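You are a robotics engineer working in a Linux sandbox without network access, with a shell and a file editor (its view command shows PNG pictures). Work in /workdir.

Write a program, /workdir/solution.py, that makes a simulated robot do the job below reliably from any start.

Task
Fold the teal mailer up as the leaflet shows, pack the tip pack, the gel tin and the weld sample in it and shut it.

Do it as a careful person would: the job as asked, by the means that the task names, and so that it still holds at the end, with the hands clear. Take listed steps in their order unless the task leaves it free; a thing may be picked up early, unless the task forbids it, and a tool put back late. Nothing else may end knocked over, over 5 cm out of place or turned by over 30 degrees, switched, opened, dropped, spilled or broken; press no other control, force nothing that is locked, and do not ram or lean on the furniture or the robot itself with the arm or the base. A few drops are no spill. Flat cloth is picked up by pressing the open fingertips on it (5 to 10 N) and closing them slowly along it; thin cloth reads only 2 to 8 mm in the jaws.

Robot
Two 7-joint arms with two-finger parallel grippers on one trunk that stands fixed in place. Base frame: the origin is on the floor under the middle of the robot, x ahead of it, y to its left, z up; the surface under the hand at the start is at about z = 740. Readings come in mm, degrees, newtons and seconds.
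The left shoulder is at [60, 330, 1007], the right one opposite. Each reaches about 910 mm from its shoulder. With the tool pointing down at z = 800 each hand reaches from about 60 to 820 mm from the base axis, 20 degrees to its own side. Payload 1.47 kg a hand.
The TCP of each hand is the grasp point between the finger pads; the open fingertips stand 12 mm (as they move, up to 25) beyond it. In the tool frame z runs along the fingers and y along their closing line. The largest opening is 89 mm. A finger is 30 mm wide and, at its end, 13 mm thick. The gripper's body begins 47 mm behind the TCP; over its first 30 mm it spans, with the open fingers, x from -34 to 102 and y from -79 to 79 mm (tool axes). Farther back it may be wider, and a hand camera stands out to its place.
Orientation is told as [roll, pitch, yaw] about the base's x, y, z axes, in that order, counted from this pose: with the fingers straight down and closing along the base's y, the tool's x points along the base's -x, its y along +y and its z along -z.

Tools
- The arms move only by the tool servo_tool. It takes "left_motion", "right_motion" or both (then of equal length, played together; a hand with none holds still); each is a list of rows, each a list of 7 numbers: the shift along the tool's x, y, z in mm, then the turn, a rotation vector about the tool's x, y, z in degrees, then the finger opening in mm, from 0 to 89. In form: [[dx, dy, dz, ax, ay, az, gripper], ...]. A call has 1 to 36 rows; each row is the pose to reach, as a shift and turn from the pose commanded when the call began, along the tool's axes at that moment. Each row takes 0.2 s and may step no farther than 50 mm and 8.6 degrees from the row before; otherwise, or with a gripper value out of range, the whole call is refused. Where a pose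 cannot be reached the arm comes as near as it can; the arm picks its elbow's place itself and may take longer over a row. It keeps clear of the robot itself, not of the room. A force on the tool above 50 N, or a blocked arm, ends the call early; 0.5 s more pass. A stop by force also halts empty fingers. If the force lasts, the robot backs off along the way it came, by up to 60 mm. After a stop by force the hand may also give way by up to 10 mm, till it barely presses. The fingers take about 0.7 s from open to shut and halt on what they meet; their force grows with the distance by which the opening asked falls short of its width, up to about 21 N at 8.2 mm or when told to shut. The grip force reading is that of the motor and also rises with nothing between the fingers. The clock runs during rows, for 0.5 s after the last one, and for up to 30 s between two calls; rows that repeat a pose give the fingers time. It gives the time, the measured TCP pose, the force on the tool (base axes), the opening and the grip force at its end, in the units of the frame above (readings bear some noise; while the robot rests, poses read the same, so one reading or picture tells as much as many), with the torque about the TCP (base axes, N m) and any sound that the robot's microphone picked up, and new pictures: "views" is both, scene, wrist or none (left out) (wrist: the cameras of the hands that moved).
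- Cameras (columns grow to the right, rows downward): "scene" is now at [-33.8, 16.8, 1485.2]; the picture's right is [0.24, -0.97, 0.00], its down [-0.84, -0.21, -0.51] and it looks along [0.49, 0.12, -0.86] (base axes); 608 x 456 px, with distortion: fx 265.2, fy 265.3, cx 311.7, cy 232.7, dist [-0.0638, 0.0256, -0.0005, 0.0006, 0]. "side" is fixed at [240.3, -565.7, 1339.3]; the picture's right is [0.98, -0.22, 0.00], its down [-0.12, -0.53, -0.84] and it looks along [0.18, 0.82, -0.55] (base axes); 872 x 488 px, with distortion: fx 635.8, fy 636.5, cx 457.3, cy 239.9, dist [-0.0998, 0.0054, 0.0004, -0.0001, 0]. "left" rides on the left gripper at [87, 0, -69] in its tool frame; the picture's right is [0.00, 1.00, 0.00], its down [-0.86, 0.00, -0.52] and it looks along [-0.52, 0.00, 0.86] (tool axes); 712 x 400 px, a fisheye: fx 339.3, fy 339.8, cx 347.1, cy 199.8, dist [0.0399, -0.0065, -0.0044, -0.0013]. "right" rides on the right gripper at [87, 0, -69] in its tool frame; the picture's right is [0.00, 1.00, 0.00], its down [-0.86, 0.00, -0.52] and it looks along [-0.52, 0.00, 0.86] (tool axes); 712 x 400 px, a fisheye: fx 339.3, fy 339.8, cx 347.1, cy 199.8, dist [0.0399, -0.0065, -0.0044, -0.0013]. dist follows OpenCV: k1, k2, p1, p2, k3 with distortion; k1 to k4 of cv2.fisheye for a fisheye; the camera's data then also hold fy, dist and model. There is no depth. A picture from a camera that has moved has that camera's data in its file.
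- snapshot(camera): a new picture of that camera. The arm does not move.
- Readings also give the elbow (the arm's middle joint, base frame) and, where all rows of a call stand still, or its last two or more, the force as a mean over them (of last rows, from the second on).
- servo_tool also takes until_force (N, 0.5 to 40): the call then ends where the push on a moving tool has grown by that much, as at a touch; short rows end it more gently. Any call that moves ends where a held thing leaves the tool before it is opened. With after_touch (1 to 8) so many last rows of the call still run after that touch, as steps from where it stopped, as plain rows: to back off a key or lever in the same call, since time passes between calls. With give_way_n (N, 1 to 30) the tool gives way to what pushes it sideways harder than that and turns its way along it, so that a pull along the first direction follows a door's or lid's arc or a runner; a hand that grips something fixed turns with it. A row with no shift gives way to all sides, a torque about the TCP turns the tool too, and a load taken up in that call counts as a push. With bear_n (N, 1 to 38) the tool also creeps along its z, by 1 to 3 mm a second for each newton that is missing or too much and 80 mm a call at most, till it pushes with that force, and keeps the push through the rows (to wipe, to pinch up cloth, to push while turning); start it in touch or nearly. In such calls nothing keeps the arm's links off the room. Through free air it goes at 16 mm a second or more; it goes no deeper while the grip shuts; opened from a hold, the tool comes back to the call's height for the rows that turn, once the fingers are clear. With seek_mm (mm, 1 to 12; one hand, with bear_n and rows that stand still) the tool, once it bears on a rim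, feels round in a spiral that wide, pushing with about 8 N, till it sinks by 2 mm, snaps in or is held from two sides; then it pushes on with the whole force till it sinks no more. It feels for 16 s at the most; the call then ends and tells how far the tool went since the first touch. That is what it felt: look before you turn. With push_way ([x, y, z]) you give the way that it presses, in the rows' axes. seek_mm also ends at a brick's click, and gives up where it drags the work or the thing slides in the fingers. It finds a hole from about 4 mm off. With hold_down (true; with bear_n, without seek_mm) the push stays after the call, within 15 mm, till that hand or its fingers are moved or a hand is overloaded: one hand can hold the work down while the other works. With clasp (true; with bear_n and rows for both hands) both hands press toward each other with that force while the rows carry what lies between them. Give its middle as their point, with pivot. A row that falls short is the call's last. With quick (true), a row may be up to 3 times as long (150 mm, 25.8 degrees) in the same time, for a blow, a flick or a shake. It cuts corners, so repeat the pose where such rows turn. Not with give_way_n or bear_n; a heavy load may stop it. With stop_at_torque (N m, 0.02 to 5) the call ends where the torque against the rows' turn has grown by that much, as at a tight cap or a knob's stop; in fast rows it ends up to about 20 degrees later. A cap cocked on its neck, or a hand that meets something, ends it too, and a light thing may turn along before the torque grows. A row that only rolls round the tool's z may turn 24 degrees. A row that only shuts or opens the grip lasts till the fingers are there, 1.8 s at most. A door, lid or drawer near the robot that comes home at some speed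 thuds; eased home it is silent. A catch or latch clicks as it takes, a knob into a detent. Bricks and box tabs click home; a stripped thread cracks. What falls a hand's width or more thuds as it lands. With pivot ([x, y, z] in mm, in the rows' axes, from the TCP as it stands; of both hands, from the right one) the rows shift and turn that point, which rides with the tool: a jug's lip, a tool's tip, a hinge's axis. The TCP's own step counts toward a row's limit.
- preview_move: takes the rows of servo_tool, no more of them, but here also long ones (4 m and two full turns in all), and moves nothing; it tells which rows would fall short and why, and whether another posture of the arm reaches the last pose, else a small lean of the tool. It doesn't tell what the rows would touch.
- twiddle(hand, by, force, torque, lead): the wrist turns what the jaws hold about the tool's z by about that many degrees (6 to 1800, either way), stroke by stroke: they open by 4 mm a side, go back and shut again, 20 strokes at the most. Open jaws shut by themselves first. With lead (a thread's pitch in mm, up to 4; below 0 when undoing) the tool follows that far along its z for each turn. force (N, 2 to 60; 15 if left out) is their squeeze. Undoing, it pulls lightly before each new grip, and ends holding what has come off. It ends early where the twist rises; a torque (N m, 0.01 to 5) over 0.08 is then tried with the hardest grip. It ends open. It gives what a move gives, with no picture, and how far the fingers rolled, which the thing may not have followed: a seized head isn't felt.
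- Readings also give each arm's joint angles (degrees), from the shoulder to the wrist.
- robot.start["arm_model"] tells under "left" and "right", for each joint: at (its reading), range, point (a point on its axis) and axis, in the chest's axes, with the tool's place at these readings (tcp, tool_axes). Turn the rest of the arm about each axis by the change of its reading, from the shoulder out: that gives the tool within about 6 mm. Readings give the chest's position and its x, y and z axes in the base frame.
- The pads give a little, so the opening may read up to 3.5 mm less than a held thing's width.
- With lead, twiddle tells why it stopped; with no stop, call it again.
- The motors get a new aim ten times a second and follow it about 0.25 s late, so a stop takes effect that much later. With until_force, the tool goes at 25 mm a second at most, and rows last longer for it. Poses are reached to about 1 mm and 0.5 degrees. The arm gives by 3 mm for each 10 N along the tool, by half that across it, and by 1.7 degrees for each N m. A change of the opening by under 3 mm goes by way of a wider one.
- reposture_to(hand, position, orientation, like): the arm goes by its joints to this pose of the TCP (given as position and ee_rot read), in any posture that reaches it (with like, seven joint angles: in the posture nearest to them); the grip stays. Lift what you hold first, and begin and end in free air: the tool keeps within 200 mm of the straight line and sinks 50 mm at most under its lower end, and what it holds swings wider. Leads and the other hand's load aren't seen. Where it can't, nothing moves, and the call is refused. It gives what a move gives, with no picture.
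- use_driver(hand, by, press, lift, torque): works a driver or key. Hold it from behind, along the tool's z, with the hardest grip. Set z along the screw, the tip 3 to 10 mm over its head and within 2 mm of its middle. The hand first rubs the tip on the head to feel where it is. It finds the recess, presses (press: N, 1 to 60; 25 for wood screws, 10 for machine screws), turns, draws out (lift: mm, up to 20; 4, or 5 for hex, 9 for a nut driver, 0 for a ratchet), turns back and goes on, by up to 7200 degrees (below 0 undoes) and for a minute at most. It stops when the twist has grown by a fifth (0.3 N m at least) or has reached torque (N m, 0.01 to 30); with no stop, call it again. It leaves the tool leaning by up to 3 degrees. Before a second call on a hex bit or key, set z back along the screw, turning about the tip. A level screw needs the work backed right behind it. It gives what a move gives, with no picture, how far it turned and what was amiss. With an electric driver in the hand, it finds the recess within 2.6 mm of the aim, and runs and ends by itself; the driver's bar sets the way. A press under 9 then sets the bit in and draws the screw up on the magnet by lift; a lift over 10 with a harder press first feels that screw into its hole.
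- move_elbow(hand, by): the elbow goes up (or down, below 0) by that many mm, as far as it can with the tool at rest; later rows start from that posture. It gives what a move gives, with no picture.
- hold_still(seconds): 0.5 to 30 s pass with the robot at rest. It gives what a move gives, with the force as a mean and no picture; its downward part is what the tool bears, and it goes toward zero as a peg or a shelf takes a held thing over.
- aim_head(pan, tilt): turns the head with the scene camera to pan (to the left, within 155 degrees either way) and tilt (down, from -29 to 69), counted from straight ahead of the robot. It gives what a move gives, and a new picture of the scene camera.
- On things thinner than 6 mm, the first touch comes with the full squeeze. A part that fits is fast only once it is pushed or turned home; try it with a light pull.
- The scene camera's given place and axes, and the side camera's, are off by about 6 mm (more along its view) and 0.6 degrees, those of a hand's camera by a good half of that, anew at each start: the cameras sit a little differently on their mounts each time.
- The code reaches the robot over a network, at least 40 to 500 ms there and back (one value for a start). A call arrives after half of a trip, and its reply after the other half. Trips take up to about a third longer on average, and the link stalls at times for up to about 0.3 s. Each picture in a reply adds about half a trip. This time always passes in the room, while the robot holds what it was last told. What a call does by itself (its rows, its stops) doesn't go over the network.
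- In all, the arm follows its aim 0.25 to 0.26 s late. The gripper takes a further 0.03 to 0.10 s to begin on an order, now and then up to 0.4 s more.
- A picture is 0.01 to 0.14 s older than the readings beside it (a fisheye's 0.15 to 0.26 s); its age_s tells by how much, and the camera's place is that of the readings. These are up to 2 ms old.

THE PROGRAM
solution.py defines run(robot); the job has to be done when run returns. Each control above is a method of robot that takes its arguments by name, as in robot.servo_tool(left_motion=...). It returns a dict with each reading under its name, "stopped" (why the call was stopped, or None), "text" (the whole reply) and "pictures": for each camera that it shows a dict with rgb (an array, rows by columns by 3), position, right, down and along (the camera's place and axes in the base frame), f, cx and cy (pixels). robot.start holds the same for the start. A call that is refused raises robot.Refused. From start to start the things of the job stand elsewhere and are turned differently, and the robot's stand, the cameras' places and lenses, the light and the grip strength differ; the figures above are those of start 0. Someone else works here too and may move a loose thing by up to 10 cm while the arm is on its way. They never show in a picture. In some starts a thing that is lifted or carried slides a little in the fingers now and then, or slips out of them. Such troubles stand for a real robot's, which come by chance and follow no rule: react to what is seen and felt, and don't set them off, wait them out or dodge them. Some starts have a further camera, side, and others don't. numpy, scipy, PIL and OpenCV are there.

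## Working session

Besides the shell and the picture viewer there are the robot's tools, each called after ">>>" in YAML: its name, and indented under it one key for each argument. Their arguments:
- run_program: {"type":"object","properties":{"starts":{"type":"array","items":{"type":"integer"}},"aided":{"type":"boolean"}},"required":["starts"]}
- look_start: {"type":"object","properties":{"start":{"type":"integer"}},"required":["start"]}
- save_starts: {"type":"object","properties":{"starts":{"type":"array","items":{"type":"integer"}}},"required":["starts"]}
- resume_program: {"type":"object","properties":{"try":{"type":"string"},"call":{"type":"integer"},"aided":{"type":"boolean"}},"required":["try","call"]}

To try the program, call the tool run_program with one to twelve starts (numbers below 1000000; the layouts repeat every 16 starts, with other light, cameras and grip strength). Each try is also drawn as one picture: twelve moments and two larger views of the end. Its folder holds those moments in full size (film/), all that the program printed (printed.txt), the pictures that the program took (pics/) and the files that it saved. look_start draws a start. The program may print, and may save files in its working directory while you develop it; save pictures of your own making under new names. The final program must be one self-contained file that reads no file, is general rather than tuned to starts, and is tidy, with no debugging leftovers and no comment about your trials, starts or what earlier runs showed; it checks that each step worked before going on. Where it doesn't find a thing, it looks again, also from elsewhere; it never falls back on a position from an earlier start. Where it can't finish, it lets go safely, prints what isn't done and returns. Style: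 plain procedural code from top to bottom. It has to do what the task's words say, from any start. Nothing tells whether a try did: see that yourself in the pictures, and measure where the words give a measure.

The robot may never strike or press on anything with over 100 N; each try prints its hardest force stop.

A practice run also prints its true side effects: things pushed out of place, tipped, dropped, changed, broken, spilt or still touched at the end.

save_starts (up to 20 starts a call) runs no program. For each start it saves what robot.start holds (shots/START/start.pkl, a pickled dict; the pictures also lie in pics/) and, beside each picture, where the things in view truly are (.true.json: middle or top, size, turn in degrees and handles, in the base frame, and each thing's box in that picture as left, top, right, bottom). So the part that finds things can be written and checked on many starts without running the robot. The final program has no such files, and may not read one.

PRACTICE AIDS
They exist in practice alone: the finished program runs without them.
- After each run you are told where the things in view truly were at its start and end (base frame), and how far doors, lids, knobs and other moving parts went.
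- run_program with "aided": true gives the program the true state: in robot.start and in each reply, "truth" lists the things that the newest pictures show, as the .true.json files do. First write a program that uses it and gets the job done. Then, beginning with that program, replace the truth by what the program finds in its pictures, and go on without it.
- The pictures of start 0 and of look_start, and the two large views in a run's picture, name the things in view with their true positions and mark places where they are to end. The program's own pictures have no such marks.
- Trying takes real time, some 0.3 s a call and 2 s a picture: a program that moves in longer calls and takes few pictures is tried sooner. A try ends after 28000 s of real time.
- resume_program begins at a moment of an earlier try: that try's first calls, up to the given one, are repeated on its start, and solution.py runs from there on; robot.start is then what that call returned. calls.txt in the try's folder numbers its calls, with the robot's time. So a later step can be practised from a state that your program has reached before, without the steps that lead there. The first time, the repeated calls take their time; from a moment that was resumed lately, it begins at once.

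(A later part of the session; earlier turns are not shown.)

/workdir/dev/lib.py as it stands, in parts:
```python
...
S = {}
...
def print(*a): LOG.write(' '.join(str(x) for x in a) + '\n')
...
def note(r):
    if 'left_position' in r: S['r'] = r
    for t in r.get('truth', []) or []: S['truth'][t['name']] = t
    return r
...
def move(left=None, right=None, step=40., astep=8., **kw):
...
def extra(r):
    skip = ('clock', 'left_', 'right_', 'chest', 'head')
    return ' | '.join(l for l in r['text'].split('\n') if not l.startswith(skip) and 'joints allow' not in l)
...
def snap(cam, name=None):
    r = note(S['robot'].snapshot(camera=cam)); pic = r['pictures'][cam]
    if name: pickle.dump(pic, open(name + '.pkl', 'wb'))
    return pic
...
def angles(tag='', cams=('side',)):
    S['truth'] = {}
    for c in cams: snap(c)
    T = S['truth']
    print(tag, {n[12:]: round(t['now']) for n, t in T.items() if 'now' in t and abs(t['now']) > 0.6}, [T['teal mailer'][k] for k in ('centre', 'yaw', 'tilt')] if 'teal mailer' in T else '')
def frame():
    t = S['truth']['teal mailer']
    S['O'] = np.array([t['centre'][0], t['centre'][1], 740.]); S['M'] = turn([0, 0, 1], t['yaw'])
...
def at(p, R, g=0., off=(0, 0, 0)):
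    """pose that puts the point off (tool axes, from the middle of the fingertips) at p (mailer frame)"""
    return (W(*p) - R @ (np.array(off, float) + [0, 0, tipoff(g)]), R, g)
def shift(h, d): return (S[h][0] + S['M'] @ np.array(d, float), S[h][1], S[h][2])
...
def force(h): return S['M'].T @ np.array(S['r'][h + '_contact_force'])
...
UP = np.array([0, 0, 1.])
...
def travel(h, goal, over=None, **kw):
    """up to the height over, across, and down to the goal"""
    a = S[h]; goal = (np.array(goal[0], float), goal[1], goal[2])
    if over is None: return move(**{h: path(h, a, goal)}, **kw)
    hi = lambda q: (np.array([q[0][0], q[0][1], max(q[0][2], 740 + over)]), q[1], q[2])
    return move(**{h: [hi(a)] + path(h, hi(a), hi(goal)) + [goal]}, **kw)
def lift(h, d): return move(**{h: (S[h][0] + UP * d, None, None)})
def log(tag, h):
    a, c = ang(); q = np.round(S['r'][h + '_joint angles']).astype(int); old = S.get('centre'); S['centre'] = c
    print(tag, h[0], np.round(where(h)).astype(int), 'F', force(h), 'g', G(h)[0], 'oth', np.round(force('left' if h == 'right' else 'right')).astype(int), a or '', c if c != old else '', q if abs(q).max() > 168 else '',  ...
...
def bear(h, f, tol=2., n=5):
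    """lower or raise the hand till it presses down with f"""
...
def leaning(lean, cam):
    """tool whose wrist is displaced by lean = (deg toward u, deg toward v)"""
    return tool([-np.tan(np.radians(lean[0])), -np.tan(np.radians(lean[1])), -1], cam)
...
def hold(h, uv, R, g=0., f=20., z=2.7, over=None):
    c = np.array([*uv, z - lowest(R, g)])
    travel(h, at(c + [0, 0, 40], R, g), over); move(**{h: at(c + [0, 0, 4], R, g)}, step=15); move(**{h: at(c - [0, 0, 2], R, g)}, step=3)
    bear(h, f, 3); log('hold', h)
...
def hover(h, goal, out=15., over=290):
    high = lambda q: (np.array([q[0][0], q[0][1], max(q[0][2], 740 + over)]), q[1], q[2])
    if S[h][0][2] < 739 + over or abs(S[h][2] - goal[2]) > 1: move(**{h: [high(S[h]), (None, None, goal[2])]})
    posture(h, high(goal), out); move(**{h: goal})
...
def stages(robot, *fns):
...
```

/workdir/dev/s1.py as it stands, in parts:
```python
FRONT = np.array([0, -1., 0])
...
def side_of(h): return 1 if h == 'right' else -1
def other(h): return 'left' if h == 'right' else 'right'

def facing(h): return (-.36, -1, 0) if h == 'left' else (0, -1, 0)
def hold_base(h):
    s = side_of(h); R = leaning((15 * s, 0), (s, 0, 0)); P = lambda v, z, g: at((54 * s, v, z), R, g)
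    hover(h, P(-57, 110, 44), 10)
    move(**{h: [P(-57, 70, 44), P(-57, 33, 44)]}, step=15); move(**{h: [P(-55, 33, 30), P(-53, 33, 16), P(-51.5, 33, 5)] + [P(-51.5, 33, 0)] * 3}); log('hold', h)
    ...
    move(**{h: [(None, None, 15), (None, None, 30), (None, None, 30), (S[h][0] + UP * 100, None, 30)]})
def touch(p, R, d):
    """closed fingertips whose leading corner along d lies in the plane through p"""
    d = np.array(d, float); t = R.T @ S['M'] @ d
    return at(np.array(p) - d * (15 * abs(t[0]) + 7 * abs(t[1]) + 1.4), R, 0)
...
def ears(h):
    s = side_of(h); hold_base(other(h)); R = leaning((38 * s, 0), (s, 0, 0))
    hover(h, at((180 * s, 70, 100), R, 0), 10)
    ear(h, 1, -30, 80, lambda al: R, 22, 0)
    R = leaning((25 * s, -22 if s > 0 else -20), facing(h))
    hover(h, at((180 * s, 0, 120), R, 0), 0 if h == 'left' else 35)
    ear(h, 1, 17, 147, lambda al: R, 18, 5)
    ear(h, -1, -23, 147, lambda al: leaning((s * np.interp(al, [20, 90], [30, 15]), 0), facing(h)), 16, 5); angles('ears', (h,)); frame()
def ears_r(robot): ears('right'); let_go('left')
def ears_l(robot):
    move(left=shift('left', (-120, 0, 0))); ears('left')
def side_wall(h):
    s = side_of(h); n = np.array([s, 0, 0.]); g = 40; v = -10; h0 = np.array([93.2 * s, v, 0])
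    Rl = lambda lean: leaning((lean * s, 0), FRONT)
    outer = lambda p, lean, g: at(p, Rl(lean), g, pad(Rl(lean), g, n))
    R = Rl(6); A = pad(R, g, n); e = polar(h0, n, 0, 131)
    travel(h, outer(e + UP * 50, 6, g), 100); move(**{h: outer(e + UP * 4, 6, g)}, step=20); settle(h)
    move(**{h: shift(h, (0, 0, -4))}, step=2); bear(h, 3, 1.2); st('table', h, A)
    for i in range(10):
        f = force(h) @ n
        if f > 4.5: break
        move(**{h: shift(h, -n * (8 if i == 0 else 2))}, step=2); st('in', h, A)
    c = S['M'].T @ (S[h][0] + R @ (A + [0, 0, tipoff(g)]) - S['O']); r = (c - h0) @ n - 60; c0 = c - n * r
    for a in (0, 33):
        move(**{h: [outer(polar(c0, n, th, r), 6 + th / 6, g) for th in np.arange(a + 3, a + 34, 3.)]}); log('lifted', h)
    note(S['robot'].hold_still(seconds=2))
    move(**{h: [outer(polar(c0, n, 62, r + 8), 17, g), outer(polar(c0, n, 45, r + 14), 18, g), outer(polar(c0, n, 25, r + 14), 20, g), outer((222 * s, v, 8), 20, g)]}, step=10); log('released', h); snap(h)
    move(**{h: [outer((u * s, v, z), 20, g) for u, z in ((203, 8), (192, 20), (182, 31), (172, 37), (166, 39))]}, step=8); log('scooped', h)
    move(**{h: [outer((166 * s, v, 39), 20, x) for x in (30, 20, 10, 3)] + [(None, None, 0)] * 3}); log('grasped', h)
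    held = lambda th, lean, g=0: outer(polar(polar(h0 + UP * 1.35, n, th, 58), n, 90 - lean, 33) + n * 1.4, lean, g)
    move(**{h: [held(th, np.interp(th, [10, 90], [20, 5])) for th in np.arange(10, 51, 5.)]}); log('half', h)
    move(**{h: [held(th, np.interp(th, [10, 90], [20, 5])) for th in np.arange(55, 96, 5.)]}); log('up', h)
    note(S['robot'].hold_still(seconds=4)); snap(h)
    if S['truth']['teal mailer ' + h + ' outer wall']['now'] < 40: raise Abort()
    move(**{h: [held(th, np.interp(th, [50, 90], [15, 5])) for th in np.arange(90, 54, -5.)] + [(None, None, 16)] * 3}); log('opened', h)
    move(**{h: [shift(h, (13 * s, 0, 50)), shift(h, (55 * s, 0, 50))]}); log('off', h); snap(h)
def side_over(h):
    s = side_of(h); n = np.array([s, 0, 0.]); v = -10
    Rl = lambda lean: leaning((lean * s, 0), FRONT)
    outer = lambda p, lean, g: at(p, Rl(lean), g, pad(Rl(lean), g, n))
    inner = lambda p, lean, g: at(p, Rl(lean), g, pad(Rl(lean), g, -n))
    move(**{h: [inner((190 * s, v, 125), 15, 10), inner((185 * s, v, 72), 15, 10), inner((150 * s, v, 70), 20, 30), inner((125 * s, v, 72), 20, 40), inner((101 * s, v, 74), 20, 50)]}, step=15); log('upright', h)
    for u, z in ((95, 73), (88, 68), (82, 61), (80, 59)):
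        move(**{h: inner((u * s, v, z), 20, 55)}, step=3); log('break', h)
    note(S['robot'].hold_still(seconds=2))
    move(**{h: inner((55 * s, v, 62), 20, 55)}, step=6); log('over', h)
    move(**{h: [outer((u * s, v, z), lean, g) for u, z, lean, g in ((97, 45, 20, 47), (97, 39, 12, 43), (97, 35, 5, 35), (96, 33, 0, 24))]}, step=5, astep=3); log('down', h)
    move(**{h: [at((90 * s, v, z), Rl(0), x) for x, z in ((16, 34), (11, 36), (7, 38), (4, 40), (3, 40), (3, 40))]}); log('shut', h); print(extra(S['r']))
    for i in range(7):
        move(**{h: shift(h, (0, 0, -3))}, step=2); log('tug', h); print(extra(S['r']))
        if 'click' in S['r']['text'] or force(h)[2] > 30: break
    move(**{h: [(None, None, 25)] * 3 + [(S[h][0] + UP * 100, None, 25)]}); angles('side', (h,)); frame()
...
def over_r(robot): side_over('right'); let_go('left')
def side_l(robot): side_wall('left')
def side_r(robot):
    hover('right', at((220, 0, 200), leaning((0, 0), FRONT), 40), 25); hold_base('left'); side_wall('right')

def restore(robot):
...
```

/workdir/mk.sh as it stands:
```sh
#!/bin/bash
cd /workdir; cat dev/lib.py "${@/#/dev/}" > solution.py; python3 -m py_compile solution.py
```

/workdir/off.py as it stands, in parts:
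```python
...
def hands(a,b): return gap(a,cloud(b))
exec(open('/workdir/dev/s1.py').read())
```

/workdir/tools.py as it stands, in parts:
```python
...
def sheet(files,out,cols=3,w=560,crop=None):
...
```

```bash
cd /workdir && ./lg 1 | grep -v "^in\|^table\|^$"
```

```text
== /workdir/runs/039_start0
posture L 0.0 [ 2 -48 -6 146 10 82 87]
hold l [-54 -52 34] F [ 0.8 -0.4 0.6] g 3.1 oth [0 1 0] {fr:89, L bk ear:-8, bk:84} [362, 241, 742], -89, 0] [ 7 -23 -10 172 20 33 71] 
posture R 0.0 [102 -10 -62 122 31 42 107]
by ear r [120 86 23] F [-0.5 0.2 -0.2] g 0.0 oth [0 0 0] {R bk ear:-8, bk:83} 
ear r [116 28 23] F [7.7 6.4 1.5] g 0.0 oth [-7 -4 2] {R bk ear:17, fr:98, R outer:-3, R top:2, lid:-3} [347, 240, 743], -94, 1] 
free r [181 13 83] F [0.1 0.3 1.1] g 0.0 oth [0 0 0] {fr:89, R bk ear:3, R outer:0, bk:86} [362, 243, 742], -89, 0] 
posture R 0.0 [114 -34 -54 135 -49 42 -89]
by ear r [137 57 18] F [ 1.1 0.1 -0.8] g 0.0 oth [-1 1 0] {R bk ear:13, fr:90} [364, 247, 742], -85, 0] [ 176 -40 -130 123 -103 20 -48] 
ear r [64 18 19] F [ 0.2 -0.8 -0.1] g 0.0 oth [1 0 0] {R bk ear:4, fr:89, bk:82, lid:0} [361, 244, 742], -89, 0] [ 176 -59 -113 118 -106 43 -50] 
free r [164 11 79] F [-0.2 -0.8 0.2] g 0.0 oth [1 0 1] 
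by ear r [122 -83 16] F [1.3 0.3 0.2] g 0.0 oth [1 1 0] 
ear r [ 73 -15 14] F [16.5 -2.4 3. ] g 0.0 oth [-13 3 2] {R fr ear:84, fr:90, R outer:2, bk:79} [369, 277, 745], -81, 2] [ 175 -68 -105 110 -76 55 -81] 
free r [168 -32 77] F [-0.2 -0.3 -0.8] g 0.0 oth [-1 0 2] {R fr ear:49} [360, 265, 743], -89, 1] 
ears {fr:90, L fr ear:-1, R top:1, R fr ear:49, bk:79, R outer:1, L bk ear:-8} [360, 265, 743], -89, 1]
== checkpoint ears_r 231.0
posture R 0.0 [ 29 13 38 98 -2 58 155]
hold r [ 54 -51 33] F [-0.3 0.1 2.1] g 3.5 oth [ 1 -1 1] {fr:88, R outer:1} [363, 264, 741], -90, 0] 
posture L 0.0 [ 40 -8 -74 113 24 91 54]
by ear l [-120 85 22] F [-1. -0.9 0.1] g 0.0 oth [0 0 1] {fr:89} [361, 264, 742], -89, 0] 
ear l [-114 27 23] F [-8.2 6.2 1.2] g 0.0 oth [10 -8 3] {L bk ear:21, fr:91, L outer:-4, L top:3, lid:-2} [349, 259, 743], -84, 1] 
free l [-179 14 83] F [0.6 1.1 0.6] g 0.0 oth [0 0 1] {fr:89, L inner:1, L top:1, bk:85, L bk ear:6, L outer:-1} [361, 257, 744], -89, 1] 
posture L 0.0 [-44 -34 -1 142 31 78 113]
by ear l [-135 56 19] F [-1.7 0.2 1.4] g 0.0 oth [2 0 1] {L bk ear:7, bk:83} [361, 255, 743], -90, 1] 
ear l [-64 18 18] F [-0.9 0.4 0. ] g 0.0 oth [1 0 0] {L bk ear:136} [361, 256, 744], -89, 1] 
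free l [-169 11 79] F [ 0.7 -0.4 -0.8] g 0.0 oth [-1 0 0] {L bk ear:79, bk:81} [361, 257, 744], -89, 1] 
by ear l [-123 -85 15] F [ 0.6 0.8 -0.2] g 0.0 oth [ 0 -1 0] 
ear l [-66 -18 17] F [-0.8 0.7 -0.2] g 0.0 oth [ 2 -2 0] {L fr ear:146} [360, 257, 743], -89, 1] 
free l [-168 -31 77] F [ 0.2 0.5 -1. ] g 0.0 oth [ 0 0 -1] {L fr ear:79} 
ears {fr:89, R fr ear:49, L inner:1, R outer:1, L top:1, L fr ear:79, L outer:-1, bk:80, R bk ear:4, R top:1, L bk ear:79} [360, 257, 743], -89, 1]
== checkpoint ears_l 310.2
behind {fr:89, R fr ear:49, tuck flap:-7, R outer:1, bk:80, R bk ear:4, R top:1, L fr ear:79} [360, 257, 743], -89, 1]
bk l [-41 51 201] F [ 0.2 1.2 -0.1] g 0.0 oth [ 0 0 -1] {fr:91, tuck flap:-7, bk:93, lid:5} [360, 257, 744], -89, 1] 
free l [-39 118 201] F [-0.3 0.6 -0.5] g 0.0 oth [1 0 0] {fr:89, bk:86, lid:2} [360, 257, 743], -89, 1] 
restored {fr:89, R fr ear:49, R outer:1, bk:85, R bk ear:4, R top:1, lid:2, L fr ear:79, L bk ear:79} [360, 257, 743], -89, 1]
== checkpoint restore 327.7
lifted l [-185 -9 36] F [-5.8 1. 1.3] g 41.5 oth [5 0 1] {L inner:12, fr:90, L top:12, L outer:4, bk:84} [360, 253, 742], -89, 0] 
lifted l [-160 -8 62] F [-4.1 -0. 4.6] g 41.2 oth [ 5 -1 0] {L inner:38, L top:26, L outer:0} 
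released l [-202 -10 15] F [-0.1 0.4 -0.5] g 40.6 oth [0 0 0] {L inner:16, fr:89, L top:9, R top:1} [360, 257, 743], -89, 1] 
scooped l [-147 -11 47] F [-0.9 -0.2 0.1] g 40.6 oth [ 1 -1 -1] {L inner:34, L top:23, L outer:11} 
grasped l [-164 -11 40] F [ 1.9 -0.1 0.7] g 3.5 oth [-2 0 1] {L inner:36} [360, 258, 744], -89, 1] 
half l [-139 -9 79] F [ 0.5 -0.2 -2.6] g 3.5 oth [-1 0 2] {L inner:16, L top:12, L outer:48, L fr ear:85, bk:83} [361, 258, 745], -90, 2] 
up l [-93 -10 93] F [-2. 0.8 -2.5] g 2.8 oth [2 0 4] {L inner:-10, L top:4, L outer:90, L fr ear:90, L bk ear:90, bk:80} [361, 257, 745], -89, 2] 
opened l [-136 -11 81] F [-0.3 0.6 0. ] g 15.6 oth [ 0 -1 1] {L inner:3, L top:12, L outer:54, L fr ear:86, L bk ear:80} [360, 257, 744], -89, 1] 
off l [-191 -9 131] F [-0.2 0.1 0.7] g 15.6 oth [ 0 -1 1] [360, 258, 744], -89, 1] 
== checkpoint side_l 373.3
upR l [-125 -10 66] F [-0.9 0.9 0. ] g 50.4 oth [1 0 0] {L outer:89, L fr ear:89, L bk ear:89, bk:79} [360, 257, 744], -89, 1] 
break l [-121 -10 65] F [-1.8 0.9 2. ] g 55.1 oth [1 0 0] {L top:17, L inner:6, L outer:90} [360, 256, 743], -89, 1] 
break l [-114 -10 62] F [-2.7 -0.5 4.9] g 56.3 oth [ 2 1 -1] {L top:24, L inner:12} [360, 256, 742], -89, 1] 
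break l [-109 -10 54] F [-2.3 0.2 3. ] g 57.5 oth [ 2 -1 -1] {L top:19, L inner:7} 
break l [-106 -10 52] F [-2.2 -0.2 3.8] g 58.1 oth [ 3 0 -1] {L top:20, L inner:8} 
over l [-81 -10 53] F [-3.4 0.1 1.6] g 58.9 oth [4 0 0] {L top:29, L inner:17, L fr ear:91, L bk ear:91} [361, 256, 743], -89, 1] 
down l [-84 -10 37] F [-1.9 -2. 8.6] g 32.5 oth [2 0 0] {L top:55, L inner:29, L fr ear:90} [361, 255, 742], -90, 1] 
shut l [-90 -10 41] F [ 0.5 -0.1 1.5] g 32.1 oth [-1 0 0] {L top:58, L inner:25, L outer:87, L bk ear:89} [360, 257, 743], -89, 1] 
tug l [-89 -10 38] F [ 0.3 -0.3 0.3] g 32.1 oth [ 0 -1 0] {L top:60} 
tug l [-89 -10 36] F [-0. -0.5 3.5] g 32.1 oth [-1 0 0] {L top:63} [360, 256, 743], -89, 1] 
tug l [-89 -10 35] F [-0.7 -2.8 9. ] g 32.1 oth [-1 0 0] {L top:72, L inner:16} 
tug l [-90 -9 31] F [-1.6 -1.1 8.6] g 33.1 oth [-1 1 -1] {L top:79, L outer:86, L inner:14} [361, 256, 743], -89, 1] 
tug l [-90 -9 28] F [ 0.4 -1.6 8.4] g 33.3 oth [-1 1 0] {L top:82, L inner:15} 
tug l [-90 -9 26] F [ 0.1 -0.8 8.9] g 34.6 oth [0 0 0] {L inner:18} [360, 256, 743], -89, 1] 
tug l [-90 -9 23] F [-0.8 -0.3 7.6] g 34.6 oth [1 1 0] {L top:80, L inner:24} 
 !! L err 58.2 1.5 stopped in row 5 (L hand):the held thing L the tool; 
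side {fr:90, R fr ear:48, L inner:7, L top:46, L fr ear:86, L bk ear:79, L outer:51, bk:79, lid:2} [360, 256, 743], -89, 1]
== checkpoint over_l 418.9
```

```bash
cd /workdir && ls runs/039*/film runs/039*/pics | tr '\n' ' '; grep -n "" runs/039*/calls.txt | sed -n '160,184p' | tr '\n' ';'; python3 -c "
import tools,glob
d=sorted(glob.glob('/workdir/runs/039*'))[0]
f=sorted(glob.glob(d+'/film/*'))[-4:]+sorted(glob.glob(d+'/pics/*.png'))[-2:]
tools.sheet(f,'v.png',3,600)"
```

```text
runs/039_start0/film: 00_150s.png 01_168s.png 02_178s.png 03_206s.png 04_223s.png 05_254s.png 06_269s.png 07_305s.png 08_321s.png 09_361s.png 10_381s.png 11_419s.png  runs/039_start0/pics: 125_right.json 125_right.png 162_left.json 162_left.png 165_side.json 165_side.png 166_right.json 166_right.png 172_left.json 172_left.png 186_left.json 186_left.png 193_left.json 193_left.png 196_left.json 196_left.png 218_left.json 218_left.png 160:160 371.8 s snapshot;161:161 373.3 s hold_still;162:162 376.3 s servo_tool;163:163 377.6 s servo_tool;164:164 379.0 s servo_tool;165:165 380.6 s servo_tool;166:166 381.7 s servo_tool;167:167 384.5 s hold_still;168:168 386.8 s servo_tool;169:169 389.7 s servo_tool;170:170 396.7 s servo_tool;171:171 397.9 s servo_tool;172:172 399.2 s servo_tool;173:173 400.4 s servo_tool;174:174 401.6 s servo_tool;175:175 402.9 s servo_tool;176:176 404.1 s servo_tool;177:177 405.3 s servo_tool;178:178 412.8 s servo_tool;179:179 414.5 s servo_tool;180:180 414.8 s snapshot;181:181 417.6 s servo_tool;182:182 418.9 s hold_still;
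```

View /workdir/v.png

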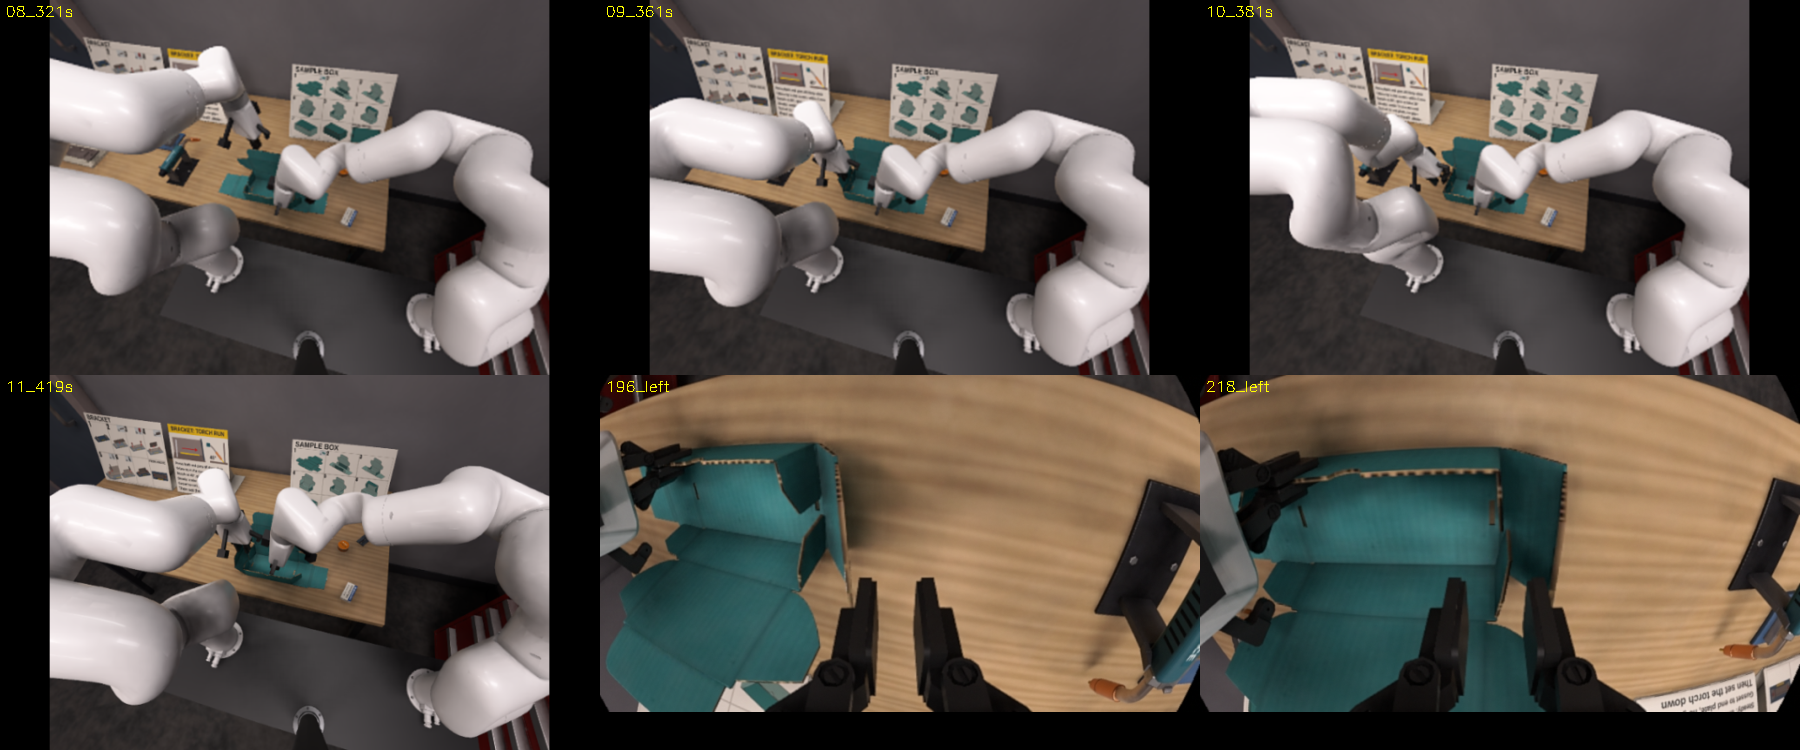

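```bash
cd /workdir && python3 - <<'E'
s=open('dev/s1.py').read()
a=s.index("def hold_base(h):"); b=s.index("def touch(")
s=s[:a]+'''def hold_flap(h):
    s = side_of(h); R = leaning((22 * s, 0), (s, 0, 0))
    hover(h, at((140 * s, -8, 110), R, 50), 10); hold(h, (132 * s, -8), R, 50, 25)
def let_go(h):
    move(**{h: [(None, None, 15), (None, None, 30), (None, None, 30), (S[h][0] + UP * 100, None, 30)]})
'''+s[b:]
s=s.replace("s = side_of(h); hold_base(other(h)); R = leaning((38 * s, 0), (s, 0, 0))","s = side_of(h); R = leaning((38 * s, 0), (s, 0, 0))")
a=s.index("def ears_r(robot)"); b=s.index("def side_wall(h)")
s=s[:a]+'''def ears_l(robot):
    hold('right', (185, 0), leaning((10, 0), (1, 0, 0)), 50, 25); snap('right'); frame(); ears('left')
def ears_r(robot):
    hold_flap('left'); lift('right', 100); angles('held', ('right',)); frame(); ears('right')
'''+s[b:]
a=s.index("    move(**{h: [inner((190 * s, v, 125), 15, 10)"); b=s.index("    move(**{h: [outer((u * s, v, z), lean, g) for u, z, lean, g in ((97, 45")
s=s[:a]+'''    move(**{h: [inner((190 * s, v, 125), 15, 10), inner((185 * s, v, 76), 15, 10), inner((150 * s, v, 74), 20, 30), inner((125 * s, v, 78), 20, 40), inner((101 * s, v, 80), 20, 50)]}, step=15); log('upright', h)
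    for u, z in ((85, 77), (75, 70), (68, 62)):
        move(**{h: inner((u * s, v, z), 20, 55)}, step=4); log('break', h)
    move(**{h: inner((55 * s, v, 62), 20, 55)}, step=6); log('over', h)
'''+s[b:]
a=s.index("    move(**{h: [at((90 * s, v, z), Rl(0), x)")
s=s[:a]+'''    move(**{h: [at((90 * s, v, z), Rl(0), x) for x, z in ((16, 34), (11, 36), (7, 38), (4, 38), (3, 38), (3, 38))]}); log('shut', h); print(extra(S['r']))
    for i in range(6):
        move(**{h: shift(h, (0, 0, -3))}, step=2); log('tug', h); print(extra(S['r']))
        if 'click' in S['r']['text'] or force(h)[2] > 25: break
    move(**{h: [(None, None, 25)] * 3 + [(S[h][0] + UP * 100, None, 25)]}); angles('side', (h,)); frame()
def restore(robot):
    h = 'right'; s = side_of(h)
    R = leaning((15 * s, 0), facing(h)); P = lambda v, z: touch((60 * s, v, z), R, (0, 1, 0))
    travel(h, P(-75, 90), 110); move(**{h: P(-70, 42)}); move(**{h: P(-49, 42)}, step=8); log('front', h); note(robot.hold_still(seconds=3)); move(**{h: P(-70, 42)}, step=8); log('free', h)
    R = leaning((10 * s, 0), facing(h)); P = lambda v, z: touch((40 * s, v, z), R, (0, -1, 0))
    move(**{h: [shift(h, (0, 0, 100)), P(-60, 290), P(125, 290), P(115, 200)]}); angles('behind', ('left',))
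    move(**{h: P(33, 200)}, step=15); log('back', h); note(robot.hold_still(seconds=3)); move(**{h: P(100, 200)}, step=15); log('free', h)
    move(**{h: [P(100, 290), shift(h, (150 * s, 0, 90)), shift(h, (150 * s, -110, 40))]})
    hover(h, at((210 * s, -10, 130), leaning((6 * s, 0), FRONT), 40), 25); angles('restored', (h,)); frame()
def side_r(robot): side_wall('right')
def over_r(robot): side_over('right')
'''
open('dev/s1.py','w').write(s)
E
cat > dev/m.py <<'E'
def main(robot): stages(robot, first, second, carry, front, back, ears_l, ears_r, restore, side_r, over_r)
E
./mk.sh s1.py m.py && ./rs 27 back
```

```text
try 027_start0 call (0.0, 68)
```

>>> resume_program:
  try: "027_start0"
  call: 68
  aided: true

```text
start 0: the program ran to its end; ended at 295 s after 70 calls; force stops 0; side effects: sample box left front ear is still touched; sample box left side is still touched; picture: runs/040_start0/film.png
truly, at the start (base frame, mm): teal mailer middle [403.0, 233.0, 741.0], turned -86.0 degrees; tip pack middle [325.0, -50.0, 748.0], turned 165.0 degrees; teal mailer inside top [407.0, 234.0, 743.0], turned -86.0 degrees; gel tin middle [529.0, 3.0, 749.0], turned -124.0 degrees; weld sample middle [588.0, -79.0, 749.0], turned 147.0 degrees; teal mailer right inner wall middle [416.0, 48.0, 741.0], turned to -0.0 degrees (shut 90.0, open 0.0); teal mailer right wall top middle [414.0, 79.0, 741.0], turned to -0.0 degrees (shut 90.0, open 0.0); teal mailer right outer wall middle [412.0, 111.0, 741.0], turned to -0.0 degrees (shut 90.0, open 0.0); teal mailer right back ear middle [490.0, 127.0, 741.0], turned to 0.0 degrees (shut 90.0, open 0.0); teal mailer back wall middle [483.0, 239.0, 741.0], turned to -0.0 degrees (shut 90.0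, open 0.0); teal mailer left back ear middle [474.0, 351.0, 741.0], turned to 0.0 degrees (shut 90.0, open 0.0); teal mailer left outer wall middle [394.0, 356.0, 741.0], turned to -0.0 degrees (shut 90.0, open 0.0); teal mailer right front ear middle [332.0, 116.0, 741.0], turned to -0.0 degrees (shut 90.0, open 0.0); teal mailer lid middle [562.0, 245.0, 741.0], turned to -0.0 degrees (shut 90.0, open 0.0); teal mailer left wall top middle [392.0, 388.0, 741.0], turned to -0.0 degrees (shut 90.0, open 0.0); teal mailer front wall middle [323.0, 228.0, 741.0], turned to 0.0 degrees (shut 90.0, open 0.0)
truly, at the end (base frame, mm): teal mailer middle [313.0, 264.0, 743.0], turned -84.0 degrees; tip pack middle [325.0, -50.0, 748.0], turned 165.0 degrees; teal mailer inside top [317.0, 264.0, 745.0], turned -84.0 degrees; gel tin middle [529.0, 3.0, 749.0], turned -124.0 degrees; weld sample middle [588.0, -79.0, 749.0], turned 147.0 degrees; teal mailer left outer wall middle [299.0, 386.0, 741.0], turned to 1.1 degrees (shut 90.0, open 0.0); teal mailer left wall top middle [296.0, 418.0, 742.0], turned to 1.0 degrees (shut 90.0, open 0.0); teal mailer left front ear middle [245.0, 370.0, 768.0], turned to 1.3 degrees (shut 90.0, open 0.0); teal mailer left back ear middle [357.0, 382.0, 768.0], turned to 5.6 degrees (shut 90.0, open 0.0); teal mailer left inner wall middle [292.0, 449.0, 743.0], turned to 1.0 degrees (shut 90.0, open 0.0); teal mailer right front ear middle [269.0, 146.0, 772.0], turned to -0.8 degrees (shut 90.0, open 0.0); teal mailer front wall middle [256.0, 258.0, 771.0], turned to 79.4 degrees (shut 90.0, open 0.0); teal mailer back wall middle [372.0, 271.0, 771.0], turned to 74.2 degrees (shut 90.0, open 0.0); teal mailer left lid wing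 middle [404.0, 361.0, 840.0], turned to -81.8 degrees (shut 90.0, open 0.0); teal mailer right outer wall middle [326.0, 142.0, 745.0], turned to -0.8 degrees (shut 90.0, open 0.0); teal mailer right back ear middle [365.0, 168.0, 777.0], turned to 57.4 degrees (shut 90.0, open 0.0)
truly, parts that move: teal mailer right inner wall turns from 90 (shut) to 0 (open) degrees: -0 at the start, -0 to 0.4 on the way, 0 at the end; teal mailer right wall top turns from 90 (shut) to 0 (open) degrees: -0 at the start, -0.4 to 1.9 on the way, -0 at the end; teal mailer right outer wall turns from 90 (shut) to 0 (open) degrees: -0 at the start, -0.8 to 3 on the way, -0.8 at the end; teal mailer right back ear turns from 90 (shut) to 0 (open) degrees: 0 at the start, -8.3 to 98.7 on the way, 57.4 at the end; teal mailer back wall turns from 90 (shut) to 0 (open) degrees: -0 at the start, -0 to 133 on the way, 74.2 at the end; teal mailer left back ear turns from 90 (shut) to 0 (open) degrees: 0 at the start, -8.3 to 22.1 on the way, 5.6 at the end; teal mailer left outer wall turns from 90 (shut) to 0 (open) degrees: -0 at the start, -7.3 to 2 on the way, 1.1 at the end; teal mailer right front ear turns from 90 (shut) to 0 (open) degrees: -0 at the start, -1 to -0 on the way, -0.8 at the end
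```

```bash
cd /workdir && ./lg 1 | grep -v "^in\|^table\|^$"
```

```text
== /workdir/runs/040_start0
hold r [187 -2 4] F [ 8.4 -5. 24.9] g 53.7 oth [ 0 -1 0] {R bk ear:-8, tuck flap:-6, lid:2, fr:82, bk:86} [359, 241, 742], -87, 0] 
posture L 0.0 [ 16 -10 -50 118 25 89 56]
by ear l [-119 84 22] F [-1.6 -0.4 -0.3] g 0.0 oth [ 7 -3 25] {L bk ear:-8} 
ear l [-112 26 23] F [-4.9 3.6 0.7] g 0.0 oth [ 2 -3 22] {L bk ear:22, L outer:-7, R outer:2, L top:3, L inner:2} [344, 241, 744], -83, 2] 
free l [-179 16 82] F [ 0.5 -0.8 -0.4] g 0.0 oth [ 2 -2 22] {R outer:0, L bk ear:9, L top:1, L outer:0} [342, 241, 742], -82, 0] 
posture L 0.0 [-43 -40 0 146 32 78 117]
by ear l [-136 55 18] F [-3.2 -0.1 1.8] g 0.0 oth [ 2 -2 21] {L lid wing:-27} 
ear l [-69 15 19] F [-9.5 -1.2 4.2] g 0.0 oth [ 2 -2 20] {L bk ear:2, R outer:2, bk:132, L lid wing:-140} [325, 237, 744], -77, 1] 
free l [-169 12 79] F [-0.3 -0.9 0.5] g 0.0 oth [ 2 -3 20] {R outer:0, L lid wing:-82, L bk ear:5} [324, 237, 742], -77, 0] 
by ear l [-121 -84 17] F [ 0.6 1.3 -0.1] g 0.0 oth [ 2 -1 20] 
ear l [-71 -11 23] F [-19.1 0.8 10. ] g 0.0 oth [ 5 -3 20] {R top:2, R outer:3, bk:85, L lid wing:-120} [332, 236, 751], -79, 5] 
free l [-170 -32 76] F [ 0.7 0.6 -0.7] g 0.0 oth [ 4 -2 19] {R top:0, R outer:0, L lid wing:-82} [332, 236, 742], -79, 0] 
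ears {R fr ear:-1, R bk ear:-8, L inner:1, L bk ear:5, L top:1, L lid wing:-82, L fr ear:-1} [332, 236, 742], -79, 0]
== checkpoint ears_l 215.5
posture L 0.0 [-22 -45 -8 145 16 86 72]
hold l [-131 -8 7] F [ 3.4 -4.7 24.9] g 53.2 oth [ 3 -2 20] [-11 -12 -12 169 36 33 46] 
 !! R err 67.7 0.2 stopped in row 3 (R hand):the held thing L the tool;
held {L top:1, L inner:1, L fr ear:-1, L bk ear:5, R fr ear:-1, R bk ear:-8} [332, 236, 741], -79, 0]
posture R 0.0 [-46 7 83 115 35 53 96]
by ear r [121 87 22] F [ 0.3 -0.1 -0.3] g 0.2 oth [ 0 -1 5] [332, 236, 741], -79, 0] 
ear r [111 24 23] F [ 0.6 2.3 -0.1] g 0.2 oth [ 0 -1 4] {R bk ear:4} [309, 236, 741], -88, 0] 
free r [181 13 83] F [ 0.3 0.1 -0.1] g 0.2 oth [-1 0 4] {R bk ear:2} [309, 236, 742], -88, 0] 
posture R 0.0 [ 110 -34 -54 136 -39 38 -108]
by ear r [137 61 19] F [3.6 0.6 1.9] g 0.2 oth [-2 0 5] {L inner:1, R lid wing:2} [309, 246, 742], -87, 0] [ 175 -41 -132 122 -100 13 -62] 
ear r [70 22 18] F [8.6 1.3 1. ] g 0.2 oth [-4 -1 6] {R bk ear:96, L outer:2, L fr ear:2, R lid wing:87} [312, 264, 745], -84, 2] [ 173 -58 -114 121 -106 36 -60] 
free r [167 13 78] F [-0.2 0.4 -0.2] g 0.2 oth [-2 -2 8] {R lid wing:50, R bk ear:55, fr:80} [312, 264, 743], -84, 1] 
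by ear r [122 -85 17] F [0.5 0.3 0.1] g 0.2 oth [-1 -1 8] 
ear r [ 66 -14 17] F [ 0.7 -0. 0.5] g 0.2 oth [-1 -1 6] {R bk ear:99, R lid wing:78} [312, 264, 744], -84, 1] [ 175 -63 -109 113 -70 49 -92] 
free r [166 -30 77] F [-0.3 -1.6 -0.1] g 0.2 oth [-2 -1 8] {bk:74} [313, 264, 743], -84, 1] 
ears {L outer:1, L top:1, L fr ear:1, L bk ear:6, L inner:1, fr:80, bk:74, R outer:-1, L lid wing:-82} [313, 264, 743], -84, 1]
== checkpoint ears_r 291.9
 !! R err 17.6 0.3 R hand out of reach, approached as far as the arm can:row 6 (row 6:joint 1 at its end (1 is at the shoulder); short by 18.0 mm and 1.0 degrees)
ABORT
 L tip [-101.1 -2.7 8.8] F [-1.9 -1.8 7.8] q [-11 -12 -12 169 36 34 47] sw2 
 R tip [ 73.8 -80.4 89.8] F [-0.2 -0.3 0.8] q [176 -66 -93 118 -74 62 -74] sw66 
abort {L outer:1, L top:1, L fr ear:1, L bk ear:6, L inner:1, R fr ear:-1, fr:79, bk:74, L lid wing:-82, R outer:-1, R bk ear:57} [313, 264, 743], -84, 1]
```

```bash
cd /workdir && python3 - <<'E'
s=open('dev/s1.py').read()
s=s.replace("def hold_flap(h):",'''def hold_base(h, f=25):
    s = side_of(h); R = leaning((12 * s, 0), facing(h))
    hover(h, at((54 * s, -10, 170), R, 0), 10 if h == 'left' else 25)
    hold(h, (54 * s, -10), R, 0, f)
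def hold_flap(h):''')
s=s.replace("s = side_of(h); R = leaning((38 * s, 0), (s, 0, 0))","s = side_of(h); hold_base(other(h)); R = leaning((38 * s, 0), (s, 0, 0))")
a=s.index("def ears_l(robot)"); b=s.index("def side_wall(h)")
s=s[:a]+'''def ears_r(robot): ears('right'); lift('left', 150)
def ears_l(robot):
    move(left=shift('left', (-120, 0, 0))); ears('left')
'''+s[b:]
s=s.replace("    h = 'right'; s = side_of(h)\n    R = leaning((15","    h = 'left'; s = side_of(h); hold_flap('right'); angles('held', (h,)); frame()\n    R = leaning((15")
s=s.replace("angles('behind', ('left',))","angles('behind', ('right', 'side'))")
s=s.replace("leaning((6 * s, 0), FRONT), 40), 25)","leaning((6 * s, 0), FRONT), 40), 0)")
s+='''
def side_l(robot): side_wall('left')
def over_l(robot): side_over('left')
'''
open('dev/s1.py','w').write(s)
E
cat > dev/m.py <<'E'
def main(robot): stages(robot, first, second, carry, front, back, ears_r, ears_l, restore, side_l, over_l)
E
./mk.sh s1.py m.py && ./rs 31 ears_l
```

```text
try 031_start0 call (0.0, 138)
```

>>> resume_program:
  try: "031_start0"
  call: 138
  aided: true

```text
start 0: the program ran to its end; ended at 431 s after 67 calls; force stops 0; side effects: sample box right side is still touched; picture: runs/041_start0/film.png
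truly, at the start (base frame, mm): teal mailer middle [403.0, 233.0, 741.0], turned -86.0 degrees; tip pack middle [325.0, -50.0, 748.0], turned 165.0 degrees; teal mailer inside top [407.0, 234.0, 743.0], turned -86.0 degrees; gel tin middle [529.0, 3.0, 749.0], turned -124.0 degrees; weld sample middle [588.0, -79.0, 749.0], turned 147.0 degrees; teal mailer right inner wall middle [416.0, 48.0, 741.0], turned to -0.0 degrees (shut 90.0, open 0.0); teal mailer right wall top middle [414.0, 79.0, 741.0], turned to -0.0 degrees (shut 90.0, open 0.0); teal mailer right outer wall middle [412.0, 111.0, 741.0], turned to -0.0 degrees (shut 90.0, open 0.0); teal mailer right back ear middle [490.0, 127.0, 741.0], turned to 0.0 degrees (shut 90.0, open 0.0); teal mailer back wall middle [483.0, 239.0, 741.0], turned to -0.0 degrees (shut 90.0, open 0.0); teal mailer left back ear middle [474.0, 351.0, 741.0], turned to 0.0 degrees (shut 90.0, open 0.0); teal mailer left outer wall middle [394.0, 356.0, 741.0], turned to -0.0 degrees (shut 90.0, open 0.0); teal mailer right front ear middle [332.0, 116.0, 741.0], turned to -0.0 degrees (shut 90.0, open 0.0); teal mailer lid middle [562.0, 245.0, 741.0], turned to -0.0 degrees (shut 90.0, open 0.0); teal mailer left wall top middle [392.0, 388.0, 741.0], turned to -0.0 degrees (shut 90.0, open 0.0); teal mailer front wall middle [323.0, 228.0, 741.0], turned to 0.0 degrees (shut 90.0, open 0.0)
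truly, at the end (base frame, mm): teal mailer middle [362.0, 247.0, 742.0], turned -89.0 degrees; tip pack middle [325.0, -50.0, 748.0], turned 165.0 degrees; teal mailer inside top [366.0, 247.0, 743.0], turned -89.0 degrees; gel tin middle [529.0, 3.0, 749.0], turned -124.0 degrees; weld sample middle [588.0, -79.0, 749.0], turned 147.0 degrees; teal mailer right outer wall middle [363.0, 124.0, 741.0], turned to -0.1 degrees (shut 90.0, open 0.0); teal mailer right wall top middle [363.0, 92.0, 741.0], turned to 1.2 degrees (shut 90.0, open 0.0); teal mailer right front ear middle [330.0, 155.0, 772.0], turned to 85.5 degrees (shut 90.0, open 0.0); teal mailer right inner wall middle [364.0, 60.0, 742.0], turned to 0.2 degrees (shut 90.0, open 0.0); teal mailer right back ear middle [394.0, 154.0, 771.0], turned to 82.8 degrees (shut 90.0, open 0.0); teal mailer left lid wing middle [419.0, 350.0, 850.0], turned to 0.1 degrees (shut 90.0, open 0.0); teal mailer left wall top middle [361.0, 337.0, 801.0], turned to 73.8 degrees (shut 90.0, open 0.0); teal mailer right lid wing middle [421.0, 144.0, 850.0], turned to 0.3 degrees (shut 90.0, open 0.0); teal mailer left inner wall middle [361.0, 333.0, 773.0], turned to 105.2 degrees (shut 90.0, open 0.0); teal mailer left outer wall middle [361.0, 340.0, 771.0], turned to 89.7 degrees (shut 90.0, open 0.0); teal mailer left front ear middle [328.0, 336.0, 772.0], turned to 89.4 degrees (shut 90.0, open 0.0)
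truly, parts that move: teal mailer right inner wall turns from 90 (shut) to 0 (open) degrees: -0 at the start, -0 to 0.3 on the way, 0.2 at the end; teal mailer right wall top turns from 90 (shut) to 0 (open) degrees: -0 at the start, -0.3 to 1.2 on the way, 1.2 at the end; teal mailer right outer wall turns from 90 (shut) to 0 (open) degrees: -0 at the start, -0.1 to 2 on the way, -0.1 at the end; teal mailer right back ear turns from 90 (shut) to 0 (open) degrees: 0 at the start, 0 to 82.9 on the way, 82.8 at the end; teal mailer back wall turns from 90 (shut) to 0 (open) degrees: -0 at the start, -0 to 92.7 on the way, 85.7 at the end; teal mailer left back ear turns from 90 (shut) to 0 (open) degrees: 0 at the start, 0 to 91.4 on the way, 89.7 at the end; teal mailer left outer wall turns from 90 (shut) to 0 (open) degrees: -0 at the start, -0 to 90.5 on the way, 89.7 at the end; teal mailer right front ear turns from 90 (shut) to 0 (open) degrees: -0 at the start, -0 to 85.6 on the way, 85.5 at the end
```

```bash
cd /workdir && ./lg 1 | grep -v "^in\|^table\|^$"
```

```text
== /workdir/runs/041_start0
posture R 0.0 [105 -8 -52 118 10 50 136]
hold r [131 -6 8] F [ 6.4 -3.9 23.6] g 52.7 oth [0 0 1] [358, 245, 742], -89, 0] 
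held {R top:1, R fr ear:86, R bk ear:83, L fr ear:86} [359, 245, 742], -89, 0]
fr l [-60 -66 41] F [-1.2 -2. 0.3] g 0.0 oth [ 5 -2 22] {fr:93} [361, 245, 742], -89, 0] [ -8 -29 4 174 28 39 135] 
free l [-60 -86 42] F [0.2 0.4 0.3] g 0.0 oth [ 5 -2 24] {fr:82} [361, 245, 742], -90, 0] [ -8 -36 3 178 26 42 137] 
behind {R top:1, R fr ear:86, R bk ear:83, tuck flap:-6, lid:1, fr:82, bk:80} [361, 245, 742], -90, 0]
bk l [-41 50 201] F [-0.4 1.2 -0.7] g 0.0 oth [ 4 -4 22] {tuck flap:-6, lid:7, bk:93} 
free l [-40 118 201] F [-0.4 0.4 -0.1] g 0.0 oth [ 4 -2 23] {lid:2, bk:86} [361, 246, 742], -90, 0] 
posture L 0.0 [-30 -31 2 135 6 79 151]
restored {R top:1, R fr ear:86, R bk ear:83, fr:82, bk:86} [361, 246, 742], -90, 0]
== checkpoint restore 357.6
lifted l [-186 -10 39] F [-5. 0.8 1.9] g 41.0 oth [ 4 -2 22] {L inner:15, L top:15, L outer:2} [362, 246, 742], -90, 0] 
lifted l [-161 -10 64] F [-2.2 -0.3 2.4] g 40.4 oth [ 4 -2 22] {L inner:40, L top:26, L outer:0} 
released l [-202 -10 15] F [-0.2 0.4 0.3] g 39.9 oth [ 3 -2 22] {L inner:18, L top:9} 
scooped l [-146 -11 47] F [-1.2 -0.1 -0.4] g 40.3 oth [ 5 -3 22] {L inner:36, L top:22, L outer:10} [362, 246, 743], -90, 1] 
grasped l [-164 -10 40] F [ 1.7 -1. 0.8] g 2.6 oth [ 4 -3 22] 
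half l [-139 -11 79] F [-2.1 0.8 -0.2] g 2.6 oth [ 3 -3 23] {L inner:17, R outer:2, L top:12, L outer:46} [362, 246, 745], -90, 2] 
up l [-92 -10 93] F [-3.2 -1. 0.3] g 3.3 oth [ 3 -3 23] {L inner:-12, L top:6, L outer:90, L fr ear:91, L bk ear:91} [362, 246, 744], -90, 2] 
opened l [-134 -10 81] F [-0.3 -0.8 0.1] g 15.7 oth [ 2 -2 22] {L inner:3, R outer:0, L top:12, L outer:55, L fr ear:86, L bk ear:86} [362, 246, 742], -90, 0] 
off l [-190 -11 131] F [-0.1 0.4 0.3] g 15.7 oth [ 3 -3 21] 
== checkpoint side_l 404.0
upR l [-123 -10 72] F [ 0.1 0.3 -0.8] g 50.2 oth [ 2 -2 21] {L outer:89, L fr ear:89, L bk ear:89} 
break l [-110 -11 69] F [-0.6 -0.7 1.8] g 55.0 oth [ 2 -2 21] {L top:23, L inner:15, L outer:90} 
break l [-101 -11 61] F [-1.2 -1. 2.7] g 56.0 oth [ 2 -3 20] {L top:42, L inner:21} [362, 246, 741], -90, 0] 
break l [-94 -10 55] F [-0.6 0.6 3.2] g 56.4 oth [ 2 -2 21] {L top:60} 
over l [-81 -11 54] F [-1.8 0.4 1.9] g 56.4 oth [ 1 -2 21] {L top:68, L inner:18} 
down l [-83 -10 35] F [-0.4 -0.5 3. ] g 24.4 oth [ 2 0 20] {L top:84, L inner:64} [-20 -16 23 164 12 31 172] 
shut l [-88 -11 39] F [ 1.5 1.8 -0.5] g 13.5 oth [ 2 -2 21] {L top:76, L inner:96, L outer:89} [362, 247, 743], -89, 1] [-21 -16 22 164 12 32 171] 
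tug l [-89 -11 36] F [-0.3 0.1 2.1] g 13.1 oth [ 2 -2 21] [362, 247, 742], -89, 0] [-21 -16 22 164 12 31 171] 
tug l [-89 -10 35] F [-0.1 -1.1 5.6] g 13.1 oth [ 1 -1 21] {L top:74} [362, 247, 741], -89, 0] [-21 -16 22 164 12 31 171] 
tug l [-89 -10 35] F [ 0.3 -5.5 16.4] g 13.1 oth [ 1 -2 21] {L inner:97} [-21 -16 23 164 12 31 171] 
tug l [-89 -10 34] F [-0.4 -6.2 17.6] g 13.6 oth [ 1 -1 20] [-21 -15 23 164 12 30 171] 
tug l [-90 -8 29] F [-4.3 -2.7 10.8] g 9.6 oth [ 2 -1 22] {L top:70, L inner:110, L outer:90} [-22 -14 23 164 11 29 171] 
tug l [-91 -8 27] F [-2.5 -3.6 13.6] g 9.6 oth [ 2 -1 22] {L top:73, L inner:107} [-22 -13 23 164 11 28 171] 
side {R top:1, R fr ear:86, R bk ear:83, L top:74, L inner:105, L outer:90, L fr ear:89} [362, 247, 742], -89, 0]
== checkpoint over_l 431.3
```

```bash
cd /workdir && cat >> dev/s1.py <<'E'
def probe(robot):
    h = 'left'; s = -1; R = leaning((8 * s, 0), FRONT)
    def top(f):
        move(left=at((90 * s, -5, 75), R, 0)); move(left=at((90 * s, -5, 63), R, 0), step=5)
        for x in f: bear(h, x); log('top', h); print(extra(S['r']))
        move(left=at((90 * s, -5, 85), R, 0)); log('off', h)
    R2 = leaning((20 * s, 0), facing(h)); P = lambda v, z: touch((60 * s, v, z), R2, (0, 1, 0))
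    top((8, 16))
    move(left=[P(-40, 90), P(-68, 90), P(-68, 42)]); move(left=P(-49, 42), step=8); log('front', h); print(extra(S['r'])); move(left=[P(-68, 42), P(-68, 90)], step=15); log('free', h)
    top((8, 16))
    move(left=at((-30, 30, 120), leaning((-10, 0), FRONT), 89)); angles('end', ('left',))
E
cat > dev/m.py <<'E'
def main(robot): stages(robot, first, second, carry, front, back, ears_r, ears_l, restore, side_l, over_l, probe)
E
sed -i 's/at((-30, 30, 120), leaning((-10, 0), FRONT), 89)/at((-90, 10, 120), leaning((-15, 0), FRONT), 89)/' dev/s1.py; grep -il "click\|sound" runs/041*/*.txt; ./mk.sh s1.py m.py && ./rs 41 over_l
```

```text
try 041_start0 call (0.0, 205)
```

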